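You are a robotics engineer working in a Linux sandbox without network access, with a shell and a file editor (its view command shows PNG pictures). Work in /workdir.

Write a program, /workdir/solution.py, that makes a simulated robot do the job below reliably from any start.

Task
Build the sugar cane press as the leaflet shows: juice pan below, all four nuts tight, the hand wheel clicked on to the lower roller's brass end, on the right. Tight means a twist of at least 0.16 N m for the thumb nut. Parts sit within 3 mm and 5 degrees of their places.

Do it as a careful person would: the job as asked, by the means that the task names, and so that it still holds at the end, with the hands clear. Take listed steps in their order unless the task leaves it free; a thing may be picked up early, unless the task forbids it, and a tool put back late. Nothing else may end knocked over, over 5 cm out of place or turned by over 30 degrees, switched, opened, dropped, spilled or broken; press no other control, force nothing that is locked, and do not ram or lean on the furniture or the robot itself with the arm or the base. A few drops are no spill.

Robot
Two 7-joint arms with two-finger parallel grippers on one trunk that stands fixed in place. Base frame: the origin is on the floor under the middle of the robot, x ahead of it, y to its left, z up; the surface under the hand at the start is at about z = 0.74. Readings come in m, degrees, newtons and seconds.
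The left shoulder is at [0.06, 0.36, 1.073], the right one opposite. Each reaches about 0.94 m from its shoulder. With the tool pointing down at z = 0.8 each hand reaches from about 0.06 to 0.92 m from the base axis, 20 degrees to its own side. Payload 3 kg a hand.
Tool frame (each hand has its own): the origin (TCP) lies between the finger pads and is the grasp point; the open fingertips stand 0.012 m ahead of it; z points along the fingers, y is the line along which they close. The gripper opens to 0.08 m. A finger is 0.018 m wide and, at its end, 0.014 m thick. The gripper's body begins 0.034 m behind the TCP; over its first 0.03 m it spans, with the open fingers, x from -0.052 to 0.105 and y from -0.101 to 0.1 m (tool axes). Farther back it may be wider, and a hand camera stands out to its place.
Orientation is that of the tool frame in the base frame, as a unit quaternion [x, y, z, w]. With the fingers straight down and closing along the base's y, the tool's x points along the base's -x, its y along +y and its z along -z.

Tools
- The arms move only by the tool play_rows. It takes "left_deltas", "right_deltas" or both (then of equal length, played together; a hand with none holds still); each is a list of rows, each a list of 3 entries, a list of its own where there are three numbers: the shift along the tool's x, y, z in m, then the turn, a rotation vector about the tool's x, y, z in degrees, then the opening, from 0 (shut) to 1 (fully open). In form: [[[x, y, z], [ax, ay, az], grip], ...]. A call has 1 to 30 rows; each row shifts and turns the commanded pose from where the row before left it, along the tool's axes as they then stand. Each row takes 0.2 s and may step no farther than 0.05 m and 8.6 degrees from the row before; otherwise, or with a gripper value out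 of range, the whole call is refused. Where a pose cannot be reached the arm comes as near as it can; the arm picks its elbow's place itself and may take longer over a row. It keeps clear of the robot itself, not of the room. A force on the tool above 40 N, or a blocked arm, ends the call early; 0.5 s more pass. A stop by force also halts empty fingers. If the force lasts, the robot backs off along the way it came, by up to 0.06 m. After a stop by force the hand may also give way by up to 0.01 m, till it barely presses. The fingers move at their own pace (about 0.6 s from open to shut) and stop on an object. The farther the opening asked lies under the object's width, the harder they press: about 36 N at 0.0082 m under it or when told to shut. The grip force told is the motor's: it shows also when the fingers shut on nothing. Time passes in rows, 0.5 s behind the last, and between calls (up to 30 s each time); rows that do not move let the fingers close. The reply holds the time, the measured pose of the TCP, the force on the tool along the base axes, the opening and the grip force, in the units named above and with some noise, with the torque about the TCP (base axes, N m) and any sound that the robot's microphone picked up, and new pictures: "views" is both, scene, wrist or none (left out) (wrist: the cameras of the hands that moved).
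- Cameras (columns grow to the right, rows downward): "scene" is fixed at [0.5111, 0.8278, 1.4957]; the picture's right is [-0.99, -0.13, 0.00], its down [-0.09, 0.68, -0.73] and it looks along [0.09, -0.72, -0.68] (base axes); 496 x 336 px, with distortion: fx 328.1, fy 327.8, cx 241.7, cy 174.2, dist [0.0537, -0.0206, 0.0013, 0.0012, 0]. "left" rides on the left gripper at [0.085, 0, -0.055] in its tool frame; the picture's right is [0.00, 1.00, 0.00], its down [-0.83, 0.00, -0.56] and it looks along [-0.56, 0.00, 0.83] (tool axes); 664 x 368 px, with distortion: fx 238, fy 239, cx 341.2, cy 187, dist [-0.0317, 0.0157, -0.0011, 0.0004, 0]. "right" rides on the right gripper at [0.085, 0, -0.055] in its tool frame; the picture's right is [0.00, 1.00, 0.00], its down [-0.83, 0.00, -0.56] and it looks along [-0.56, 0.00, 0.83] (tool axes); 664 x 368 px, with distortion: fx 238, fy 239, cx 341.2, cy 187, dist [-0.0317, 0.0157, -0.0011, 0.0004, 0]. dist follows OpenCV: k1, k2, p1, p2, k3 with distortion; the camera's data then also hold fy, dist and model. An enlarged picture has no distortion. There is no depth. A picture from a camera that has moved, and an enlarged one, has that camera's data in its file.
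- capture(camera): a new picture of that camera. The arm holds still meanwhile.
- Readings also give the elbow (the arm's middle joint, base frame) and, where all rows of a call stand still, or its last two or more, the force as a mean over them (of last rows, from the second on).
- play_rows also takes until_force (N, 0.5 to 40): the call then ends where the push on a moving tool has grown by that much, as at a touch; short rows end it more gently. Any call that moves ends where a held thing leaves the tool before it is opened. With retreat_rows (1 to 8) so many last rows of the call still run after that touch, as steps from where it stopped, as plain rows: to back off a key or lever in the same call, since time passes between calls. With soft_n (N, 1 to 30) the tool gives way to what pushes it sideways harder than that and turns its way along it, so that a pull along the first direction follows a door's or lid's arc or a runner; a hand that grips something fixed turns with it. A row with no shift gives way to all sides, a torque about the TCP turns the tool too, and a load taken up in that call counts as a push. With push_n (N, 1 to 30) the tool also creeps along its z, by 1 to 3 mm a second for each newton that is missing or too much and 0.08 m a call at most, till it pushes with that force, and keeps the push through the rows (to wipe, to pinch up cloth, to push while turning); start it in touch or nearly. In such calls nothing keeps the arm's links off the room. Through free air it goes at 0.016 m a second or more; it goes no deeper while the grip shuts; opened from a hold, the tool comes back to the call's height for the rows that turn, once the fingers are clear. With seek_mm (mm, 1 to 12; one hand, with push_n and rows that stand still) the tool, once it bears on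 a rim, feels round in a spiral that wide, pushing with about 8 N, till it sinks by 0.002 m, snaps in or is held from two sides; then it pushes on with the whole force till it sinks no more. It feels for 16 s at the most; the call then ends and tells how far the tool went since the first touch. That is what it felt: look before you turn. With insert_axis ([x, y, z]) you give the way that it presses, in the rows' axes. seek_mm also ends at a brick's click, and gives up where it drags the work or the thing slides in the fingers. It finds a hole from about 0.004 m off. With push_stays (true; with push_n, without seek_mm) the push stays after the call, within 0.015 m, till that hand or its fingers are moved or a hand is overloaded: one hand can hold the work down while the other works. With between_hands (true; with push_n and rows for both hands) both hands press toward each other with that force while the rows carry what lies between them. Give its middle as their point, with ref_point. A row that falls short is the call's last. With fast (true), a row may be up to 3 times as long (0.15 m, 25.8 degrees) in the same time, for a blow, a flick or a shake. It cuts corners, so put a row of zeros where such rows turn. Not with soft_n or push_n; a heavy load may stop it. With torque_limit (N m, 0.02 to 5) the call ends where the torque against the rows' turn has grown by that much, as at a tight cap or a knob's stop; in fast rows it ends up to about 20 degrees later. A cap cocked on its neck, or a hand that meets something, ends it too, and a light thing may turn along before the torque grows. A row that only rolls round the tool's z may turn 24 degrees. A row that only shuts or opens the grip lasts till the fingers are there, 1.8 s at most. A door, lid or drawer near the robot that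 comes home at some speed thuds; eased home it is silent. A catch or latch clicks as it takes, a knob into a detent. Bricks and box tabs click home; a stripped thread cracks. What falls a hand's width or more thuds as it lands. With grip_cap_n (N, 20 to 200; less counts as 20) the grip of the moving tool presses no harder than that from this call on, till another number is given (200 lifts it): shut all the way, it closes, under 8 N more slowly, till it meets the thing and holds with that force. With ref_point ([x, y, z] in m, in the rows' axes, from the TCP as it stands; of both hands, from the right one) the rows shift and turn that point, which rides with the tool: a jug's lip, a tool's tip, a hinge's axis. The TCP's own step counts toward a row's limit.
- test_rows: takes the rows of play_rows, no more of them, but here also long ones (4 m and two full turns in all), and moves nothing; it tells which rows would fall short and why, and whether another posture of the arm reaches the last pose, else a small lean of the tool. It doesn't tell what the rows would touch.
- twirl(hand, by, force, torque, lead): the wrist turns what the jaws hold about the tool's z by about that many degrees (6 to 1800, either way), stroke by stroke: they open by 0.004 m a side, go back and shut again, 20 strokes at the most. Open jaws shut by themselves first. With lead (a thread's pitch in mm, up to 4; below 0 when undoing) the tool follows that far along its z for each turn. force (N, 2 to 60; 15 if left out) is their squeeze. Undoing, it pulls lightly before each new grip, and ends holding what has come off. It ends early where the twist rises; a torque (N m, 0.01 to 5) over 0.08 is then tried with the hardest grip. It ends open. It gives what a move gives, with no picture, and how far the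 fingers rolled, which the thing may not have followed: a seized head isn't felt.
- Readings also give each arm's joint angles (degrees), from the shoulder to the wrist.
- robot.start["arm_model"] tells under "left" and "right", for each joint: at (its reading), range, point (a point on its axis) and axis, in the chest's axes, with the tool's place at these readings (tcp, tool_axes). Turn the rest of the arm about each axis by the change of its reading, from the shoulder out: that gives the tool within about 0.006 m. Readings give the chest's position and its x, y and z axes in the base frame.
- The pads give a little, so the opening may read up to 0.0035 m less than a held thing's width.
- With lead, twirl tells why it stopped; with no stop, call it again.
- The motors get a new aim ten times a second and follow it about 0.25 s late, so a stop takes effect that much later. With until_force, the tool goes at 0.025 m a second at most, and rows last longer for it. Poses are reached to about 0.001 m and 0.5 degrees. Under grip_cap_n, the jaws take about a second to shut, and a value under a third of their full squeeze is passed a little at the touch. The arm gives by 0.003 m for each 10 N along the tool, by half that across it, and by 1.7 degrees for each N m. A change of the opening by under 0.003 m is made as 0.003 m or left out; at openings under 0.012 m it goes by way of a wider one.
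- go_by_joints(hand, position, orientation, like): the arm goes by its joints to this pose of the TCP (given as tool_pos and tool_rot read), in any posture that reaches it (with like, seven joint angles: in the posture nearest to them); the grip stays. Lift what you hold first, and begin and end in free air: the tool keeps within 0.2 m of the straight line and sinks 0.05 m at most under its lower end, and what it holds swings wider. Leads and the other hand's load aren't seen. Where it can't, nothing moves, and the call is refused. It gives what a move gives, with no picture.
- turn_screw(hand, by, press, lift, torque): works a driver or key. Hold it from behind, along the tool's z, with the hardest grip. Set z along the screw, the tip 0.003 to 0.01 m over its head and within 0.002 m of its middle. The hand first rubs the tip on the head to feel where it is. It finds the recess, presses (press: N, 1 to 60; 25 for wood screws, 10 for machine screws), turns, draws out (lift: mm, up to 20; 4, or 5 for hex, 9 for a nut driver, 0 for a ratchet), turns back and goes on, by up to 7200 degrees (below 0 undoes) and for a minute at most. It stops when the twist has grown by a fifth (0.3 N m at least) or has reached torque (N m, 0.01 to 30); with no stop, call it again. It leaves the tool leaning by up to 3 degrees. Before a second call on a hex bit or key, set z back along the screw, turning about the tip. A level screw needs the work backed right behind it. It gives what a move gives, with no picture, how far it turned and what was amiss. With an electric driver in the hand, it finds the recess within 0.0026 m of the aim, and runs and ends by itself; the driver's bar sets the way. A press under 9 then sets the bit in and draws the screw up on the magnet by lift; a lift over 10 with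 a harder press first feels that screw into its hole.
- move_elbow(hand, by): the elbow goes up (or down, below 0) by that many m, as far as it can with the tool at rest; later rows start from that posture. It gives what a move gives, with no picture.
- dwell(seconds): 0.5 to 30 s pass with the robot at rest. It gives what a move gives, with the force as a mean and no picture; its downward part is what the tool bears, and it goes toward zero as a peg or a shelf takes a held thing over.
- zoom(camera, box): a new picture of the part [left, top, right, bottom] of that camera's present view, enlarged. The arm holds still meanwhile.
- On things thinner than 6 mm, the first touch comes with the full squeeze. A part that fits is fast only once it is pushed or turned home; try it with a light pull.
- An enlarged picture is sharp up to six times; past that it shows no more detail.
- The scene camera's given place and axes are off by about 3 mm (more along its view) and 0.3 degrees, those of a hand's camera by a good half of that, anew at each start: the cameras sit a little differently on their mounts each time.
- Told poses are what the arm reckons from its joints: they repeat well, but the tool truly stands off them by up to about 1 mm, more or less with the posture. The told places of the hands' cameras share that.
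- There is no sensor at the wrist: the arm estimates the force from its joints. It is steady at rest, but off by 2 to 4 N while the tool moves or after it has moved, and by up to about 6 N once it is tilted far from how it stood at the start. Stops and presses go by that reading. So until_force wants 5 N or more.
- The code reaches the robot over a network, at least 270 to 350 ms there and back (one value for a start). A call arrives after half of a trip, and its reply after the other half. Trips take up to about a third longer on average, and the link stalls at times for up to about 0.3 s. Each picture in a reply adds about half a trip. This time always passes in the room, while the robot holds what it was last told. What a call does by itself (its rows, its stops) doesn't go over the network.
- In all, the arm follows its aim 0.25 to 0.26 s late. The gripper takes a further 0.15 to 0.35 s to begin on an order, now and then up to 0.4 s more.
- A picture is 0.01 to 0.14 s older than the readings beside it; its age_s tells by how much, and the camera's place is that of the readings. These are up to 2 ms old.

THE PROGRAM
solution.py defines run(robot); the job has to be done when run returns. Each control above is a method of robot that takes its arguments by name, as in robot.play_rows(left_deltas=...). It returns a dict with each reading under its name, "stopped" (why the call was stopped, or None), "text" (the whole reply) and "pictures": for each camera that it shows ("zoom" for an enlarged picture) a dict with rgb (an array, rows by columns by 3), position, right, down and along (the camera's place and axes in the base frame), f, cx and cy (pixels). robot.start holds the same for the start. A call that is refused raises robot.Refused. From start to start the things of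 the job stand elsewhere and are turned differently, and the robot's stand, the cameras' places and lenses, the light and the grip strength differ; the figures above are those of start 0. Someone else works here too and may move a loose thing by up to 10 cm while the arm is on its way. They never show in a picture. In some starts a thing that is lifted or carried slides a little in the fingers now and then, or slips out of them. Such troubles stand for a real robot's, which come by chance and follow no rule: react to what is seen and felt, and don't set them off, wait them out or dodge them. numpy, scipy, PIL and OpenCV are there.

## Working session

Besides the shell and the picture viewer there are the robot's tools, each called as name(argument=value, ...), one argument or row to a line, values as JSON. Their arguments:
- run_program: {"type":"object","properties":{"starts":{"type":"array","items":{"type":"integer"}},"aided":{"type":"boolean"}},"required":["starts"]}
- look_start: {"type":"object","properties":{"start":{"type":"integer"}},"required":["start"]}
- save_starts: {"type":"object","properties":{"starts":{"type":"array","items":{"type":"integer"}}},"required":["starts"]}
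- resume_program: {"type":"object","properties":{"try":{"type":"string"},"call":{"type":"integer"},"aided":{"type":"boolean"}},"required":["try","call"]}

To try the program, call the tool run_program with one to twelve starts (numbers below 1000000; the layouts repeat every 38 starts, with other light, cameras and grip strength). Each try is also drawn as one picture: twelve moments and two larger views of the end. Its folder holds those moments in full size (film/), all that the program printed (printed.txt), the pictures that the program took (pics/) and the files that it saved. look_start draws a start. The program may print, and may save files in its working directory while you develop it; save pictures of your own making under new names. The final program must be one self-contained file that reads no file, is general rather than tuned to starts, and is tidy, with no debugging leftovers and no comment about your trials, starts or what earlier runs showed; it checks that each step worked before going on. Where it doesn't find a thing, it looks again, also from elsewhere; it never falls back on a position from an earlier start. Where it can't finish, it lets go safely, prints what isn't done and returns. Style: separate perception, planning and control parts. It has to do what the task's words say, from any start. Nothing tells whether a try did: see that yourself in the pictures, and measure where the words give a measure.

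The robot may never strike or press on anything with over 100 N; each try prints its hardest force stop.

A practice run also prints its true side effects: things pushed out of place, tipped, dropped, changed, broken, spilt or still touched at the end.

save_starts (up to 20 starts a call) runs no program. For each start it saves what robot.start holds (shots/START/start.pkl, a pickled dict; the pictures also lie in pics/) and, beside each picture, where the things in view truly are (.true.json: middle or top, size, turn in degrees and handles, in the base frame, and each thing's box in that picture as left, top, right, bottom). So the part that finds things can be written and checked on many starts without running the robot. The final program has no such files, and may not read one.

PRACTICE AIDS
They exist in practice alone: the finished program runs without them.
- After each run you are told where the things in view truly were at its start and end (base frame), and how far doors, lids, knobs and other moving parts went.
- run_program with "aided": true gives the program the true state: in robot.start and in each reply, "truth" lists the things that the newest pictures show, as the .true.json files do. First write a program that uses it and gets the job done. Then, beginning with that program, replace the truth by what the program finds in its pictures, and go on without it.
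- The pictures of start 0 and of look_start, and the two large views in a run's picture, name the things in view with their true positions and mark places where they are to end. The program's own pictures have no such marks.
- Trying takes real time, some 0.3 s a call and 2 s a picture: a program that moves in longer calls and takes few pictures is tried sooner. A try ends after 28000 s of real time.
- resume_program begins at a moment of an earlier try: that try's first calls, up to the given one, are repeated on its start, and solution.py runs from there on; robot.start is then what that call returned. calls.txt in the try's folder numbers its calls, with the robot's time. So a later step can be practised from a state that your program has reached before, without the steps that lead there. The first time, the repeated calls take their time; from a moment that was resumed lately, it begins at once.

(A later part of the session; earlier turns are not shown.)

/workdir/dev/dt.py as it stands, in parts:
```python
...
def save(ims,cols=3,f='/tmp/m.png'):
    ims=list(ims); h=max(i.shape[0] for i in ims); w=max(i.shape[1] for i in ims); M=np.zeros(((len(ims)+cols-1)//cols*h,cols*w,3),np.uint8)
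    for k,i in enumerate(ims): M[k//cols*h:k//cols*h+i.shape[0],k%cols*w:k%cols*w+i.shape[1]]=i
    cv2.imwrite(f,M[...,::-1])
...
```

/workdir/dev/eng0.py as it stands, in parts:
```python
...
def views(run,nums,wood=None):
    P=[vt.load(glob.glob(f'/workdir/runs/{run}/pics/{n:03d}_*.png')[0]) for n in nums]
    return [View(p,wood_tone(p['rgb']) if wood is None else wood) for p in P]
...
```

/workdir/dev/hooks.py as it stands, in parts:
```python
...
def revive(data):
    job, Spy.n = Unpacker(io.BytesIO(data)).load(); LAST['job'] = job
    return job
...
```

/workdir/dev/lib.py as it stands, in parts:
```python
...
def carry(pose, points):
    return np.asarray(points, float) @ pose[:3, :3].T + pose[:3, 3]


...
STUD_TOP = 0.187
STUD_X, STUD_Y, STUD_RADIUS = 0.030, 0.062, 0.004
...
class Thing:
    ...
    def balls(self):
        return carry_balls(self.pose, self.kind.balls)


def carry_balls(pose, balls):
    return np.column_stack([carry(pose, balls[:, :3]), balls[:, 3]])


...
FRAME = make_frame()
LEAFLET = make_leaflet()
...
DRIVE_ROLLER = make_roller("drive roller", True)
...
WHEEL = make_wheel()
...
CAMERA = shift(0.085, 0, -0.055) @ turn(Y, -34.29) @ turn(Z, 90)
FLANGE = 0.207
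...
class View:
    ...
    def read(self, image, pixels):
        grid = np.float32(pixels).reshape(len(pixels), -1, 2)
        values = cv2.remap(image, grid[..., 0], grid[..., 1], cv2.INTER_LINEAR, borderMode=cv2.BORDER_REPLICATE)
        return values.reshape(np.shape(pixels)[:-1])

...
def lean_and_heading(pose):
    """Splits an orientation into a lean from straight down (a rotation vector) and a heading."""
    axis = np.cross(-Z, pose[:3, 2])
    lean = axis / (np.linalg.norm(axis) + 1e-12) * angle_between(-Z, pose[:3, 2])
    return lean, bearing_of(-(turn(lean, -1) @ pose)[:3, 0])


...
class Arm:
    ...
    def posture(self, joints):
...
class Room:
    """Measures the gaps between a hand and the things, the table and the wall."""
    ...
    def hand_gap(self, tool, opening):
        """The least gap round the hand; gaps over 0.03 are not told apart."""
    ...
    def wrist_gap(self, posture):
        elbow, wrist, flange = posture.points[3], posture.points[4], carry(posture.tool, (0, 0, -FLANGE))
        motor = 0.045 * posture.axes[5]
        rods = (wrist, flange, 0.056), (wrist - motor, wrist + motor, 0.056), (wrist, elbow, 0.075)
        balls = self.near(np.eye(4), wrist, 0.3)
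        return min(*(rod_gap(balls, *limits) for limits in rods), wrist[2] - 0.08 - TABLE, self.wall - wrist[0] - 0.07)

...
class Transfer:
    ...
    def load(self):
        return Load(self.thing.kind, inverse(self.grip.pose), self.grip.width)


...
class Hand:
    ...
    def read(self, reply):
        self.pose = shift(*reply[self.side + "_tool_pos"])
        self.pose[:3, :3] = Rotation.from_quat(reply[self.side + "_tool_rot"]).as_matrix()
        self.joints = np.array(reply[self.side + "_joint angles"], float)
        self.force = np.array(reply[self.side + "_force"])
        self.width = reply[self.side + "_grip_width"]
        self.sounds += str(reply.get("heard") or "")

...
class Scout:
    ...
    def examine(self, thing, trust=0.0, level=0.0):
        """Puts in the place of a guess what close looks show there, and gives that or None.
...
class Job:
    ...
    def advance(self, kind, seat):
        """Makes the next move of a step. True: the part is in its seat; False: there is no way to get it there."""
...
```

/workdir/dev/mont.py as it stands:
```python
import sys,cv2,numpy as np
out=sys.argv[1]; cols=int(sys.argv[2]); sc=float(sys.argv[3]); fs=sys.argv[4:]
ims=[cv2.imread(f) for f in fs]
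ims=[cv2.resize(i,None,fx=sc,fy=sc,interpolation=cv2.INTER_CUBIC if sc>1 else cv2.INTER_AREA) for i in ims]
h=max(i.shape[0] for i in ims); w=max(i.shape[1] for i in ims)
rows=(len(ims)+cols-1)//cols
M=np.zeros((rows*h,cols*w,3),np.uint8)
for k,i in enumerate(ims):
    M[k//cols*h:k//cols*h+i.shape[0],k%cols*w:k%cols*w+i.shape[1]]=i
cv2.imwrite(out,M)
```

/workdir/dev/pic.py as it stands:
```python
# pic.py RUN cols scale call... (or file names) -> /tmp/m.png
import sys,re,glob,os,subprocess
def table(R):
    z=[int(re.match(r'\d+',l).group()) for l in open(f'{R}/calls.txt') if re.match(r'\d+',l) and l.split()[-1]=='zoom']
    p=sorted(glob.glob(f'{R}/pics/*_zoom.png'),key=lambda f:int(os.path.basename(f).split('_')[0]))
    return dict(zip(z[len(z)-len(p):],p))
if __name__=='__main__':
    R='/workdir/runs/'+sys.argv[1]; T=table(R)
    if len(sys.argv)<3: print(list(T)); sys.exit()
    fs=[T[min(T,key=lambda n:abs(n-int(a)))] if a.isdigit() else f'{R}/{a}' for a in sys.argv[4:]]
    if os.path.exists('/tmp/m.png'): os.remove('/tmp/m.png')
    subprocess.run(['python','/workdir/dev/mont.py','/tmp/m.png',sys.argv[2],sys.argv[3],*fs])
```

View /tmp/m.png

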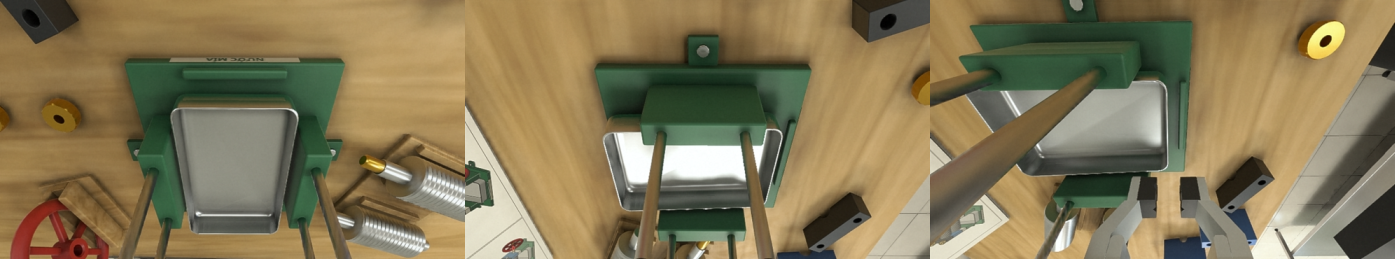

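```bash
cd /workdir; for s in 302 303 305 307 309 310 311 306; do echo "== $s"; n=$(grep -n 'DROP ' runs/040_start$s/log.txt | tail -1 | cut -d: -f1); tail -n +$n runs/040_start$s/log.txt | grep '^#' | grep -v "held\|NOW looked\|NOW press\|DROP \|on purpose\|left over" | sed 's/np.float64//g; s/ bearing//g; s/array//; s/ \+/ /g; s/true.*//' | cut -c1-150 | awk '!/None *$/ || /0\.013|0\.[01][0-9]* views/ && !/ 0\.0 views/' | head -9; done
```

```text
== 302
# 365 DROPPED [([0.688, -0.097, 0.748], -42.0, 0), ([0.635, -0.178, 0.748], 52.0, 0), ([0.759, 0.077, 0.769], 147.0, 90), ([0.553, -0.245, 0.748], -17
# 411 NOW thumb nut [0.7566 0.0735 0.7661] 0.013 views [408, 411] (('thu', 0.757, 0.075, 0.766, 0.0, 0.6), -120, ([-1., 0., 0.])) 
# 411 take left thumb nut [ 0.5542 -0.2442 0.7485] to SEAT [0.7372 0.0279 0.9225] 1.6 0.7 cpu 89
# 435 installed True thumb nut cpu 90 
# 435 take left thumb nut [ 0.636 -0.1769 0.7485] to SEAT [0.7375 0.1519 0.9225] 1.9 0.7 cpu 92
# 461 installed True thumb nut cpu 93 
# 461 PHANTOM test thumb nut
# 470 NOW thumb nut [0.7563 0.0724 0.7661] 0.013 views [467, 470] (('thu', 0.757, 0.077, 0.766, 0.0, 0.4), -122, ([-1., 0., 0.])) 
# 470 take right thumb nut [ 0.6881 -0.096 0.7485] to SEAT [0.6772 0.0281 0.9225] 0.8 0.7 cpu 96
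== 303
# 280 DROPPED [([0.463, 0.163, 0.765], 138.0, 0), ([0.707, 0.15, 0.82], -90.0, 77)] frame [0.6555 0.1395 0.74 ]
# 325 NOW spacer [0.7099 0.1506 0.7947] 0.013 views [322, 325] (('spa', 0.713, 0.146, 0.8, 0.0, 0.35), -92, ([-1. , 0.1, 0. ])) 
# 325 take left spacer [0.465 0.1682 0.765 ] to SEAT [0.6552 0.0775 0.857 ] 0.7 1.6 cpu 205
# 329 RECOVER the spacer is not where it was
# 340 NOW spacer [0.4634 0.164 0.765 ] 0.0 views [337, 340] (('spa', 0.462, 0.163, 0.765, 1.0, 0.71), -132, ([0., 0., 1.])) 
# 340 take right spacer [0.4622 0.1631 0.765 ] to SEAT [0.6552 0.0775 0.857 ] 0.4 1.6 cpu 209
# 358 installed True spacer cpu 210 
# 366 installed False spacer cpu 250 
== 305
# 74 DROPPED [([0.585, 0.112, 0.767], 93.0, 180), ([0.391, 0.187, 0.751], -44.0, 0)] frame [0.556 0.0904 0.74 ]
# 177 NOW bottom [0.587 0.0511 0.764 ] 0.013 views [174, 177] None 
# 183 NOW bottom [0.584 0.0517 0.764 ] 0.013 views [180, 183] None 
# 189 NOW bottom [0.6256 0.0853 0.821 ] 0.07 views [186, 189] (('bot', 0.576, 0.112, 0.82, 0.0, 0.17), -178, ([0., 1., 0.])) 
# 189 take right bottom [0.3916 0.1885 0.751 ] to SEAT [0.5556 0.0284 0.821 ] 1.1 2.8 cpu 64
# 207 installed True bottom cpu 65 
# 207 take left bottom [0.5761 0.1117 0.82 ] to table [ 0.666 -0.1396 0.782 ] 1.6 1.6 cpu 67
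# 212 RECOVER the bottom is not where it was
# 276 NOW bottom [ 0.2219 -0.3561 0.75 ] 0.0 views [273, 276] (('bot', 0.188, -0.408, 0.721, -0.3, 0.25), 85, ([ 0.3, 0.9, -0.3])) 
== 307
# 446 DROPPED [([0.472, 0.15, 0.756], -46.0, 0), ([0.697, 0.115, 0.787], -75.0, 158)] frame [0.6565 0.0896 0.74 ]
# 538 NOW clamp [0.6883 0.1013 0.7628] 0.013 views [535, 538] (('cla', 0.697, 0.115, 0.786, 0.9, 0.52), 17, ([ 0.4, -0.1, 0.9])) 
# 538 take right clamp [0.4729 0.151 0.756 ] to SEAT [0.6566 0.0276 0.898 ] 0.2 1.1 cpu 176
# 556 installed True clamp cpu 177 
# 564 NOW clamp [0.6974 0.1154 0.7864] 0.0 views [561, 564] (('cla', 0.698, 0.116, 0.786, 0.9, 0.49), 17, ([ 0.4, -0.1, 0.9])) 
# 564 installed False clamp cpu 221 
== 309
# 278 DROPPED [([0.758, -0.072, 0.821], -90.0, 0), ([0.755, -0.008, 0.766], 172.0, 90)] frame [ 0.7581 -0.0094 0.74 ]
# 332 NOW bottom [ 0.8196 -0.0121 0.763 ] 0.013 views [329, 332] None 
# 338 NOW bottom [ 0.8197 -0.0111 0.763 ] 0.013 views [335, 338] None 
# 344 NOW bottom [ 0.7337 -0.0503 0.874 ] 0.092 views [341, 344] None 
# 350 NOW bottom [ 0.8085 -0.0276 0.843 ] 0.092 views [347, 350] None 
# 361 NOW bottom [ 0.7015 -0.0446 0.795 ] 0.013 views [357, 361] None 
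# 368 NOW bottom [ 0.7007 -0.0393 0.795 ] 0.013 views [364, 368] None 
# 377 NOW bottom [ 0.6842 -0.0064 0.843 ] 0.092 views [374, 377] None 
# 383 NOW bottom [ 0.6842 -0.007 0.843 ] 0.092 views [380, 383] None 
== 310
# 410 DROPPED [([0.557, 0.028, 0.857], 91.0, 0), ([0.509, 0.074, 0.798], -177.0, 90)] frame [0.5562 0.0907 0.74 ]
# 456 NOW spacer [0.5068 0.0767 0.7947] 0.013 views [453, 456] (('spa', 0.508, 0.075, 0.798, 0.0, 0.47), 158, ([-1., 0., 0.])) 
# 462 NOW spacer [0.5082 0.075 0.7981] 0.0 views [459, 462] (('spa', 0.508, 0.075, 0.798, 0.0, 0.61), 158, ([-1., 0., 0.])) 
# 462 installed False spacer cpu 141 
== 311
# 376 DROPPED [([0.474, 0.208, 0.756], -105.0, 0), ([0.811, 0.111, 0.75], -130.0, 90)] frame [0.6567 0.1404 0.74 ]
# 387 NOW clamp [0.8094 0.1106 0.7498] 0.0 views [384, 387] (('cla', 0.811, 0.11, 0.749, 0.1, 0.71), -39, ([0. , 1. , 0.1])) 
# 387 take right clamp [0.4747 0.206 0.756 ] to SEAT [0.6569 0.0784 0.898 ] 0.2 1.1 cpu 502
# 408 installed True clamp cpu 503 
# 419 NOW clamp [0.8108 0.1099 0.749 ] 0.0 views [416, 419] (('cla', 0.811, 0.11, 0.75, 0.1, 0.71), -39, ([0. , 1. , 0.1])) 
# 419 installed False clamp cpu 681 
== 306
# 238 DROPPED [([0.707, -0.021, 0.857], 90.0, 0), ([0.874, -0.012, 0.765], 9.0, 0)] frame [0.7067 0.0402 0.74 ]
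# 251 NOW spacer [ 0.8735 -0.0099 0.765 ] 0.0 views [248, 251] (('spa', 0.874, -0.012, 0.765, 1.0, 0.88), 99, ([0., 0., 1.])) 
# 251 take drag right spacer [ 0.8736 -0.0115 0.765 ] to [ 0.8619 -0.0602 0.765 ] 0.078
# 257 RECOVER the right hand did not get through: stopped in row 2 (right hand): the arm was blocked; the commanded pose is now the measured one
# 267 NOW spacer [ 0.8737 -0.0093 0.765 ] 0.0 views [264, 267] (('spa', 0.874, -0.012, 0.765, 1.0, 0.89), 99, ([0., 0., 1.])) 
# 267 take drag right spacer [ 0.8736 -0.0119 0.765 ] to [ 0.8619 -0.0605 0.765 ] 0.078
# 271 RECOVER the right hand did not get through: stopped in row 2 (right hand): the arm was blocked; the commanded pose is now the measured one
# 281 NOW spacer [ 0.8736 -0.01 0.765 ] 0.0 views [278, 281] (('spa', 0.873, -0.012, 0.765, 1.0, 0.89), 99, ([0., 0., 1.])) 
# 281 take drag right spacer [ 0.8734 -0.0116 0.765 ] to [ 0.8671 -0.0712 0.765 ] 0.078
```

```bash
cd /workdir
grep -E "^(25[2-8]|26[89]|27[01]|28[2-7]) " runs/040_start306/log.txt | cut -c1-200; grep "^# [0-9]* survey" runs/040_start306/log.txt | sed 's/.*leaflet/leaflet/'; python - <<'E'
import pickle
V=pickle.load(open('/workdir/runs/040_start306/views.pkl','rb'))
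print([t for v in V for t in v['truth'] or [] if t['name']=='leaflet'][:1])
E
grep '^#' runs/040_start306/log.txt | tail -22 | grep -v "NOW" | cut -c1-140; python dev/pic.py 040_start306 3 0.7 256 270 285
```

```text
253 487.7 play_rows left 21 {} [0.338, 0.6386, 1.0922] F [-0.1, -1.8, 2.4] M [0.25, 0.08, 0.17] w 0.0 22.9 J [8.0, -41.5, -45.6, 142.0, -29.8, 72.3, -64.2]  
255 493.2 play_rows right 21 {} [0.8916, -0.0732, 0.8796] F [0.0, -2.9, 2.3] M [0.04, 0.03, 0.24] w 0.0782 0.2 J [26.3, 67.4, -13.3, 51.2, 14.3, 32.8, -0.5]  
257 495.2 play_rows right 2 {} [0.8908, -0.0736, 0.8398] F [0.7, -2.0, 1.7] M [-0.04, -0.06, 0.07] w 0.0782 0.0 J [25.8, 72.2, -12.9, 48.3, 14.3, 30.9, 0.4] stopped in row 2 (right hand): the arm was 
258 497.6 play_rows right 5 {'until_force': 15} [0.8909, -0.0734, 0.8799] F [2.3, -3.0, 0.6] M [0.21, -0.15, 0.21] w 0.0782 0.1 J [26.4, 67.0, -13.2, 51.9, 13.7, 32.4, -0.3]  
269 546.5 play_rows right 25 {} [0.8897, -0.0749, 0.8821] F [1.7, -1.9, 2.1] M [0.05, 0.07, 0.01] w 0.0782 0.0 J [24.4, 65.8, -9.5, 53.2, 9.4, 31.8, 1.1]  
271 548.5 play_rows right 2 {} [0.8923, -0.0757, 0.8383] F [-0.3, -2.2, 1.9] M [0.05, -0.06, 0.15] w 0.0782 0.0 J [23.9, 72.1, -9.5, 48.2, 9.3, 30.2, 2.4] stopped in row 2 (right hand): the arm was bl
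283 605.1 play_rows right 28 {} [0.8802, -0.0902, 0.8806] F [-0.8, -1.3, 1.1] M [0.01, -0.16, 0.1] w 0.0782 0.0 J [28.7, 62.9, -16.0, 59.9, 4.1, 30.1, 21.7]  
285 607.0 play_rows right 2 {} [0.8802, -0.0912, 0.8479] F [-0.2, -1.3, 1.6] M [0.1, -0.05, 0.09] w 0.0782 0.1 J [28.2, 66.6, -15.7, 57.8, 4.1, 28.9, 22.3] stopped in row 2 (right hand): the force on 
286 609.1 play_rows right 4 {'until_force': 15} [0.8802, -0.0897, 0.8801] F [0.7, -2.1, 2.6] M [0.19, 0.05, 0.06] w 0.0782 0.1 J [28.6, 63.0, -15.8, 59.5, 3.9, 30.8, 22.0]  
leaflet [910.3  66.8 740. ]mm [ 0.    0.   -4.47]deg strangers 81
[{'name': 'leaflet', 'centre': [1.006, 0.062, 0.873], 'size': [0.42, 0.193, 0.265], 'yaw': -94.0, 'tilt': 0, 'foot_top_z': [0.74, 1.005]}]
# 295 take drag right spacer bearing [ 0.8735 -0.0116  0.765 ] to [ 0.8688 -0.0311  0.765 ] 0.078
# 322 take drag right spacer bearing [ 0.8686 -0.0301  0.765 ] to [ 0.8638 -0.0495  0.765 ] 0.078
# 338 take drag right spacer bearing [ 0.8658 -0.0485  0.765 ] to [ 0.8534 -0.0969  0.765 ] 0.0
# 343 RECOVER the fingertip missed the spacer bearing
# 489 installed False spacer bearing cpu 239 true [] [0.7068 0.1022 0.857 ]
# left over ['spacer bearing']
```

View /tmp/m.png

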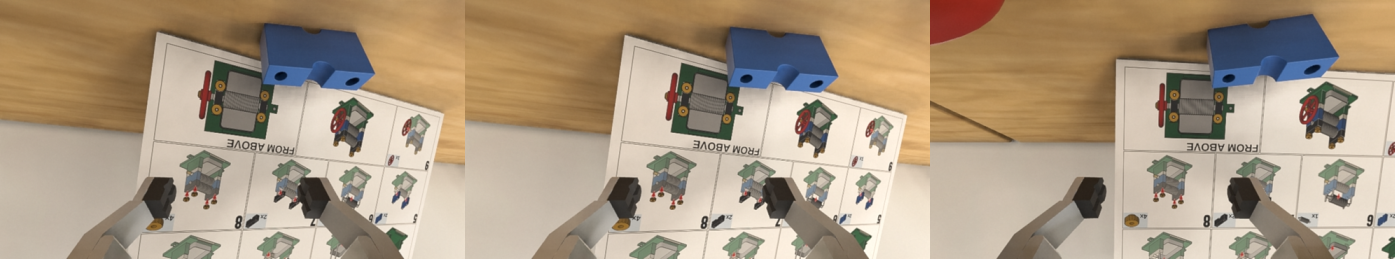

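```bash
cd /workdir/dev; sed -n '/^class Arm/,/^def hand_shape\|^def box_gap/p' ../src/d_planning.py | grep -n "def \|WRIST_BEND" ; grep -n "^WRIST_BEND" ../src/d_planning.py; cat > /tmp/t21.py <<'E'
import sys; sys.path.insert(0,'/workdir/dev')
exec(open('/workdir/dev/lib.py').read()); exec(open('/workdir/dev/hooks.py').read())
import glob
f=sorted(glob.glob('/workdir/runs/040_start306/state_2[5-9]*trouble.pkl'))[0]
job=revive(open(f,'rb').read()); arm=job.hands.both['right'].arm; sc=job.scene
for J in ([25.8, 72.2, -12.9, 48.3, 14.3, 30.9, 0.4],[23.9, 72.1, -9.5, 48.2, 9.3, 30.2, 2.4],[28.2, 66.6, -15.7, 57.8, 4.1, 28.9, 22.3]):
    p=arm.posture(np.array(J))
    print('tool',p.tool[:3,3],lean_and_heading(p.tool),'elbow',p.points[3],'wrist',p.points[4],'flange',carry(p.tool,(0,0,-FLANGE)),'cam',(p.tool@CAMERA)[:3,3])
    for name,b in [('frame',carry_balls(sc.frame,FRAME.balls)),('leaf',carry_balls(sc.leaflet,LEAFLET.balls))]+[(t.kind.name,t.balls()) for t in sc.things if t.kind in (WHEEL,DRIVE_ROLLER)]:
        r=Room(b,9); print('   ',name,round(r.hand_gap(p.tool,0.078),3),round(r.wrist_gap(p),3))
E
python /tmp/t21.py
```

```text
4:    def __init__(self, model, chest):
15:    def posture(self, joints):
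26:    def reach(self, pose, joints, rounds=8):
40:    def may_reach(self, pose):
44:    def reach_afresh(self, pose):
58:    def strain(self, posture):
66:def box_gap(balls, limits):
9:WRIST_BEND = 14         # a straighter wrist than this swings about
tool [ 0.891  -0.0741  0.8386] (array([  7.7006, -28.7669,   0.    ]), np.float64(14.237759070015967)) elbow [ 0.3613 -0.2348  1.0929] wrist [ 0.7178 -0.1199  0.9745] flange [ 0.7917 -0.1007  1.0183] cam [ 0.7931 -0.0992  0.8441]
    frame 0.03 0.02
    leaf 0.024 0.155
    drive roller 0.03 0.074
    hand wheel 0.03 0.068
tool [ 0.8927 -0.0761  0.8381] (array([  7.6281, -29.1656,   0.    ]), np.float64(14.167232979989135)) elbow [ 0.3636 -0.2403  1.0925] wrist [ 0.7193 -0.1244  0.973 ] flange [ 0.7921 -0.1024  1.0171] cam [ 0.7947 -0.101   0.843 ]
    frame 0.03 0.022
    leaf 0.023 0.153
    drive roller 0.03 0.075
    hand wheel 0.03 0.065
tool [ 0.8806 -0.0917  0.8473] (array([ -0.0673, -29.9067,   0.    ]), np.float64(-0.04125013230959981)) elbow [ 0.3542 -0.2276  1.1254] wrist [ 0.7068 -0.1248  0.9861] flange [ 0.7774 -0.0914  1.0267] cam [ 0.7795 -0.0916  0.8525]
    frame 0.03 0.023
    leaf 0.03 0.166
    drive roller 0.03 0.086
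    hand wheel 0.03 0.082
```

```bash
cd /workdir/dev; cat >> /tmp/t21.py <<'E'
print()
tips=carry(sc.frame,[(x,-STUD_Y,STUD_TOP) for x in (-STUD_X,STUD_X)])
for J in ([25.8, 72.2, -12.9, 48.3, 14.3, 30.9, 0.4],[23.9, 72.1, -9.5, 48.2, 9.3, 30.2, 2.4],[28.2, 66.6, -15.7, 57.8, 4.1, 28.9, 22.3]):
    p=arm.posture(np.array(J)); a6=p.axes[5]; a5=p.axes[4]; a5=a5*np.sign(a5@(p.points[4]-p.points[3]))
    print('axis6',a6,'tips (third, axis6, forearm)',(tips-p.points[4])@np.column_stack([np.cross(a6,a5),a6,a5]))
for s in ('left','right'):
    h=job.hands.both[s]; p=h.arm.posture(np.array([0,10,0,100,0,60,0.])); print(s,p.axes[5])
E
python /tmp/t21.py | tail -9; ls ../runs/040_start306/film; python - <<'E'
from PIL import Image
import glob
fs=sorted(glob.glob('/workdir/runs/040_start306/film/*'))
ims=[Image.open(f) for f in ('/workdir/runs/039_start212/film/02_98s.png','/workdir/runs/039_start212/film/07_677s.png','/workdir/runs/039_start212/film/08_867s.png')]
m=Image.new('RGB',(1500,400))
for i,im in enumerate(ims): w,h=im.size; m.paste(im.crop((int(w*.3),0,int(w*.9),int(h*.7))).resize((500,400),Image.LANCZOS),(500*i,0))
m.save('/tmp/m.png')
E
```

```text
axis6 [-0.2536  0.9674  0.0029] tips (third, axis6, forearm) [[0.0491 0.1054 0.0103]
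 [0.0206 0.09   0.0609]]
axis6 [-0.2809  0.9597 -0.0168] tips (third, axis6, forearm) [[0.0444 0.1114 0.0112]
 [0.0161 0.0944 0.0613]]
axis6 [-0.3282  0.9254 -0.19  ] tips (third, axis6, forearm) [[0.0283 0.1166 0.0255]
 [0.0007 0.0967 0.0749]]
left [ 0.0001  1.     -0.    ]
right [-0.0001  1.      0.    ]
00_0s.png
01_43s.png
02_67s.png
03_117s.png
04_162s.png
05_239s.png
06_301s.png
07_417s.png
08_541s.png
09_800s.png
10_938s.png
11_1064s.png
```

View /tmp/m.png

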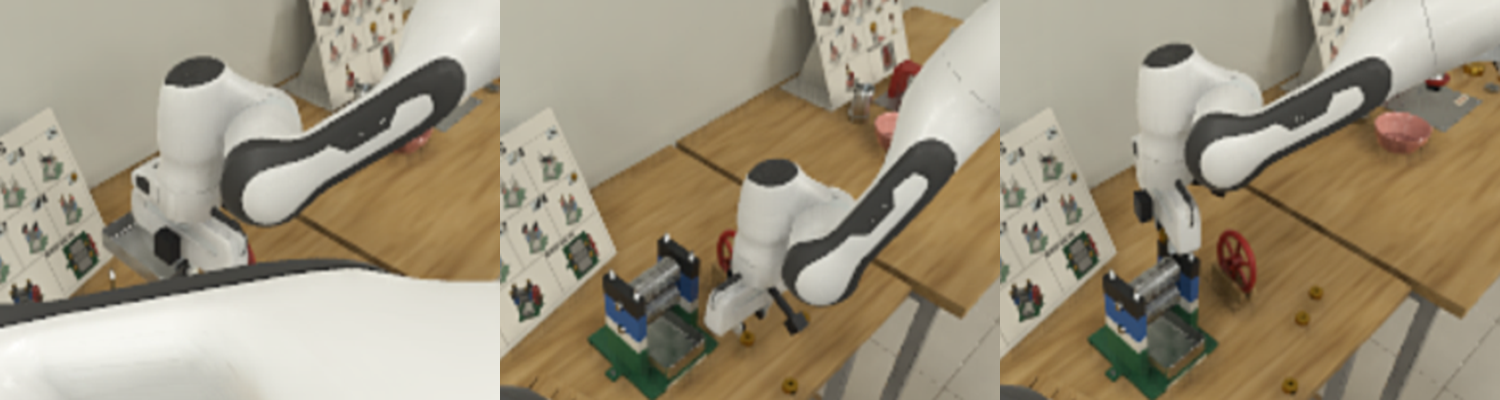

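```bash
cd /workdir && wc -l src/* && cat /tmp/ed.py && cat dev/build.sh && cat dev/hooks.py && cat dev/probe_drop.py
```

```text
    99 src/a_geometry.py
   222 src/b_parts.py
   555 src/c_perception.py
   810 src/d_planning.py
   169 src/e_control.py
   603 src/f_job.py
  2458 total
def sub(f, a, b, n=1):
    f='/workdir/src/'+{'a':'a_geometry','b':'b_parts','c':'c_perception','d':'d_planning','e':'e_control','f':'f_job'}[f]+'.py'
    s=open(f).read(); assert s.count(a)==n, (s.count(a), a[:60]); open(f,'w').write(s.replace(a,b))
#!/bin/bash
# build.sh [extra dev file]: src -> solution.py
cd /workdir; cat src/[a-z]_*.py > dev/lib.py; cat src/[a-z]_*.py "$@" > solution.py


# ======================= DEV HOOKS =======================
import pickle, base64, time, copy, traceback, io, zlib
np.set_printoptions(precision=4, suppress=True, linewidth=200)
def P6(pose): return f"{np.round(pose[:3,3]*1e3,1)}mm {np.round(rotation_vector(pose),2)}deg"
def draw(view, solids, pose, name):
    im = view.rgb.copy()
    for V, *_ in solids:
        h = cv2.convexHull(np.clip(view.project(carry(pose, V))[0], -2e4, 2e4).astype(np.float32))
        cv2.polylines(im, [np.round(h * 16).astype(np.int32)], True, (255, 0, 255), 1, cv2.LINE_AA, 4)
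    cv2.imwrite(name + '.jpg', im[..., ::-1])
_vi = View.__init__
def _view_init(self, picture, *a):
    _vi(self, picture, *a); self.rgb = picture['rgb']; self.args = a; self.n = Spy.n
    if Spy.me: Spy.views.append(dict(n=Spy.n, args=a, pic={k: v for k, v in picture.items() if k != 'rgb'}, truth=Spy.me.last.get('truth')))
View.__init__ = _view_init
class Spy:
    n = 0; me = None; views = []
    def __init__(s, robot): s.robot = robot; s.start = robot.start; s.Refused = robot.Refused; s.log = open('log.txt', 'a'); s.last = robot.start; Spy.me = s
    def __getattr__(s, name):
        f = getattr(s.robot, name)
        def call(**k):
            r = f(**k); s.last = r if name != 'test_rows' else s.last
            Spy.n += 1
            if name in ('test_rows', 'zoom', 'capture') and 'short' not in r['text']: return r
            h = 'left' if ('left_deltas' in k or 'left' in (k.get('hand'), k.get('camera'))) else 'right'
            opts = {a: b for a, b in k.items() if 'deltas' not in a}
            extra = {a: b for a, b in r.items() if not a.startswith(('left_', 'right_', 'chest')) and a not in ('text', 'pictures', 'truth', 'clock', 'stopped', 'stops so far') and 'joints allow' not in a}
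            print(Spy.n, r.get('clock'), name, h, len(k.get(h + '_deltas', [])), opts, r.get(h + '_tool_pos'), 'F', r.get(h + '_force'), 'M', r.get(h + '_moment'), 'w', r.get(h + '_grip_width'), r.get(h + '_grip_force'),
                  'J', r.get(h + '_joint angles'), r.get('stopped') or '', extra or '', file=s.log, flush=True)
            return r
        return call
KINDS = {k.name: k for k in (*LOOSE_KINDS, FRAME, LEAFLET)}
class Packer(pickle.Pickler):
    def persistent_id(s, o):
        if isinstance(o, Kind): return ('kind', o.name)
        if isinstance(o, Spy): return ('robot', 0)
        if isinstance(o, type) and globals().get(o.__name__) is o and o.__module__ == Kind.__module__: return ('class', o.__name__)
        if isinstance(o, np.ndarray) and o.dtype == np.uint8 and o.ndim == 3: return ('rgb', o.shape)
class Unpacker(pickle.Unpickler):
    def persistent_load(s, p): return KINDS[p[1]] if p[0] == 'kind' else Spy.me if p[0] == 'robot' else globals()[p[1]] if p[0] == 'class' else np.zeros(p[1], np.uint8)
def dump(job, name):
    Packer(open(f'state_{Spy.n:03d}_{name}.pkl', 'wb')).dump((job, Spy.n)); pickle.dump(Spy.views, open('views.pkl', 'wb'))
def revive(data):
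    job, Spy.n = Unpacker(io.BytesIO(data)).load(); LAST['job'] = job
    return job
def say(*a): print(Spy.n, *a); print('#', *a, file=open('log.txt', 'a'))
def note(*a): print('#', Spy.n, *a, file=open('log.txt', 'a'))
def wrapm(cls, name, after=None, before=None):
    f = getattr(cls, name) if isinstance(cls, type) else cls[name]
    def g(*a, **k):
        b = before(*a, **k) if before else None
        r = f(*a, **k)
        if after: after(r, b, *a, **k)
        return r
    if isinstance(cls, type): setattr(cls, name, g)
    else: cls[name] = g
LAST = {}
def brief(t): return (t.kind.name[:3], *np.round(t.position, 3).tolist(), round(float(t.pose[2, 2]), 1), round(float(t.sureness), 2))
def watch():
    def after_fit(r, b, views, solids, *a, **k): LAST['fit'] = (views, solids, r)
    wrapm(globals(), 'fit', after_fit)
    wrapm(Job, '__init__', lambda r, b, job, robot: LAST.update(job=job))
    def after_sight(r, old, fitter, hand):
        if hand.load.kind in (PAN, *ROLLERS): return
        v, solids, res = LAST['fit']; new = hand.load.pose
        d = placed(new @ inverse(old), new[:3, 3] - old[:3, 3]); here = (hand.pose @ old)[:3, 3]
        if distance(new, old) > 0.003 or swing(new, old) > 4: draw(v[0], solids[-3:] if hand.load.kind is WHEEL else solids, res.pose, f'held_{Spy.n:03d}')
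        T = sorted(tr(Spy.me.last, hand.load.kind.name), key=lambda t: np.linalg.norm(t[0] - here))[:1]
        note('held', hand.load.kind.name, P6(d), {k: round(x, 2) for k, x in res.agreement.items()}, hand.width, 'true', [(np.round((t[0] - here) @ hand.pose[:3, :3] * 1e3, 1).tolist(), t[1], t[2]) for t in T])
    wrapm(Fitter, 'inspect_load', after_sight, lambda fitter, hand: hand.load.pose.copy())
    wrapm(Scout, 'calibrate', lambda r, b, s, hand: note('cal', hand.side, P6(hand.correction), P6(hand.frame), LAST['fit'][2].agreement))
    def after_survey(r, b, job):
        note('survey', [brief(t) for t in job.scene.things], 'leaflet', job.scene.leaflet is not None and P6(job.scene.leaflet), 'strangers', len(job.scene.strangers)); dump(job, 'survey')
    wrapm(Job, 'survey', after_survey)
    def after_advance(r, b, job, kind, seat):
        if r is not None:
            note('installed', r, kind.name, 'cpu', round(time.process_time()), 'true', tr(Spy.me.last, kind.name, (job.scene.frame @ seat)[:3, 3]), (job.scene.frame @ seat)[:3, 3]); dump(job, kind.name[:3])
    wrapm(Job, 'advance', after_advance)
    def before_recover(fitter):
        job = LAST['job']; LAST['t'] = True
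    def after_recover(r, name, fitter):
        dump(LAST['job'], 'trouble')
    wrapm(Fitter, 'back_off', after_recover, before_recover)
    def trouble_init(self, text): Exception.__init__(self, text); note('RECOVER', text)
    Trouble.__init__ = trouble_init
    def before_move(f, t):
        if isinstance(t, Drag): note('take drag', t.press.side, t.thing.kind.name, t.thing.position, 'to', (t.motion @ t.thing.pose)[:3, 3], t.opening)
        else: note('take', t.take.side, t.thing.kind.name, t.thing.position, 'to', 'SEAT' if t.to_seat else 'table', t.put.part[:3, 3], round(t.take.cost, 1), round(t.put.cost, 1), 'cpu', round(time.process_time()))
    wrapm(Fitter, 'carry_out', before=before_move)
    def after_recognise(r, b, views, kind, guess, trust, level):
        point = guess[:3, 3]
        T = sorted(tr(Spy.me.last, kind.name), key=lambda t: np.linalg.norm(t[0] - point))[:1]
        note('NOW', kind.name, point, round(level, 3), 'views', [v.n for v in views], r and (brief(r), round(bearing_of(r.pose[:3, 0])), np.round(r.pose[2, :3], 1)), 'true', T)
    wrapm(globals(), 'recognise', after_recognise)
    wrapm(Scout, 'look_again', lambda r, b, s, place, headings: note('NOW looked', place, 'missing', [k.name for k in s.scene.missing()]))
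    wrapm(Scout, 'search_press', lambda r, b, s, kind: note('NOW press', kind.name, 'missing', [k.name for k in s.scene.missing()], [brief(t) for t in s.scene.loose(kind)], tr(Spy.me.last, kind.name, None)))
    wrapm(globals(), 'fit_pan', lambda r, b, view, seat, frame: note('pan', P6(inverse(seat) @ r)))
def tr(r, name='thumb nut', near=None):
    return [(t['centre'], t['yaw'], t['tilt']) for t in r.get('truth', []) if t['name'] == name and (near is None or np.linalg.norm(np.subtract(t['centre'], near)) < 0.04)]
def extra(r): return {a: str(b)[:75] for a, b in r.items() if not a.startswith(('left_', 'right_', 'chest', 'stopped in')) and 'joints allow' not in a and a not in ('text', 'pictures', 'truth') and b is not None}
def state(hand, tag, ref=None):
    say(tag, 'pos', np.round((hand.pose[:3, 3] - (0 if ref is None else ref)) * 1e3, 1), 'F', hand.force, 'M', hand.robot.last.get(hand.side + '_moment'), 'w', hand.width, 'J7', hand.joints[6], extra(hand.robot.last))
STEPS = [(kind, seat) for kind, handling in HANDLING.items() for seat in handling.seats]
def finish(job, count=99):
    steps = STEPS[sum(t.seated for t in job.scene.things):][:count]
    while steps and job.insist(ATTEMPTS, job.advance, *steps[0]): steps.pop(0)
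    job.insist(3, job.withdraw); say('left over', [k.name for k, _ in steps])
ATTEMPTS = 9
def run(robot):
    watch(); spy = Spy(robot)
    rng = np.random.default_rng(int(robot.start['pictures']['scene']['rgb'].astype(np.int64).sum()))
    chance = {PAN: 0.8, BOTTOM: 0.3, SPACER: 0.25, CLAMP: 0.3, NUT: 0.35}
    old = Fitter.tries; now = {}
    def tries(self, hand, transfer, offsets):
        kind = hand.load.kind
        if now.pop('drop', None):
            self.go_in_at(hand, transfer.put)
            pose = hand.aim
            if kind is PAN and rng.random() < 0.7:
                hand.move(moved(pose, -Z * rng.uniform(0.06, 0.15))); hand.move(moved(hand.aim, X * rng.uniform(-0.025, 0.025)))
            else:
                goal = self.scene.frame[:3, 3] + rng.uniform(-1, 1, 3) * ((0.03, 0.006, 0) if kind is PAN else (0.075, 0.06, 0))
                hand.move(moved(pose, (goal - (pose @ hand.load.pose)[:3, 3]) * (1, 1, 0) + Z * 0.005))
            note('DROP', kind.name, (hand.pose @ hand.load.pose)[:3, 3] - self.scene.frame[:3, 3])
            hand.load = None; hand.set_opening(hand.width + 0.008); hand.set_opening(0)
            hand.view(); note('DROPPED', tr(spy.last, kind.name), 'frame', self.scene.frame[:3, 3])
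            raise Slip('dropped on purpose')
        yield from old(self, hand, transfer, offsets)
    Fitter.tries = tries
    try:
        job = Job(spy); job.insist(3, job.survey); left = []
        for kind, seat in STEPS[:-1]:
            now['drop'] = rng.random() < chance.get(kind, 0)
            if not now['drop'] and kind not in ROLLERS and rng.random() < 0.4:
                keep = list(job.scene.things); job.scene.things = [t for t in keep if t.seated or t.kind is not kind]
                note('PHANTOM test', kind.name); job.attempt(job.scout.search_press, kind); job.scene.things = keep
            if not job.insist(ATTEMPTS, job.advance, kind, seat):
                left.append(kind.name)
                break
            job.planner.forget()
        job.insist(3, job.withdraw); say('left over', left)
    finally: pickle.dump(Spy.views, open('views.pkl', 'wb'))
```

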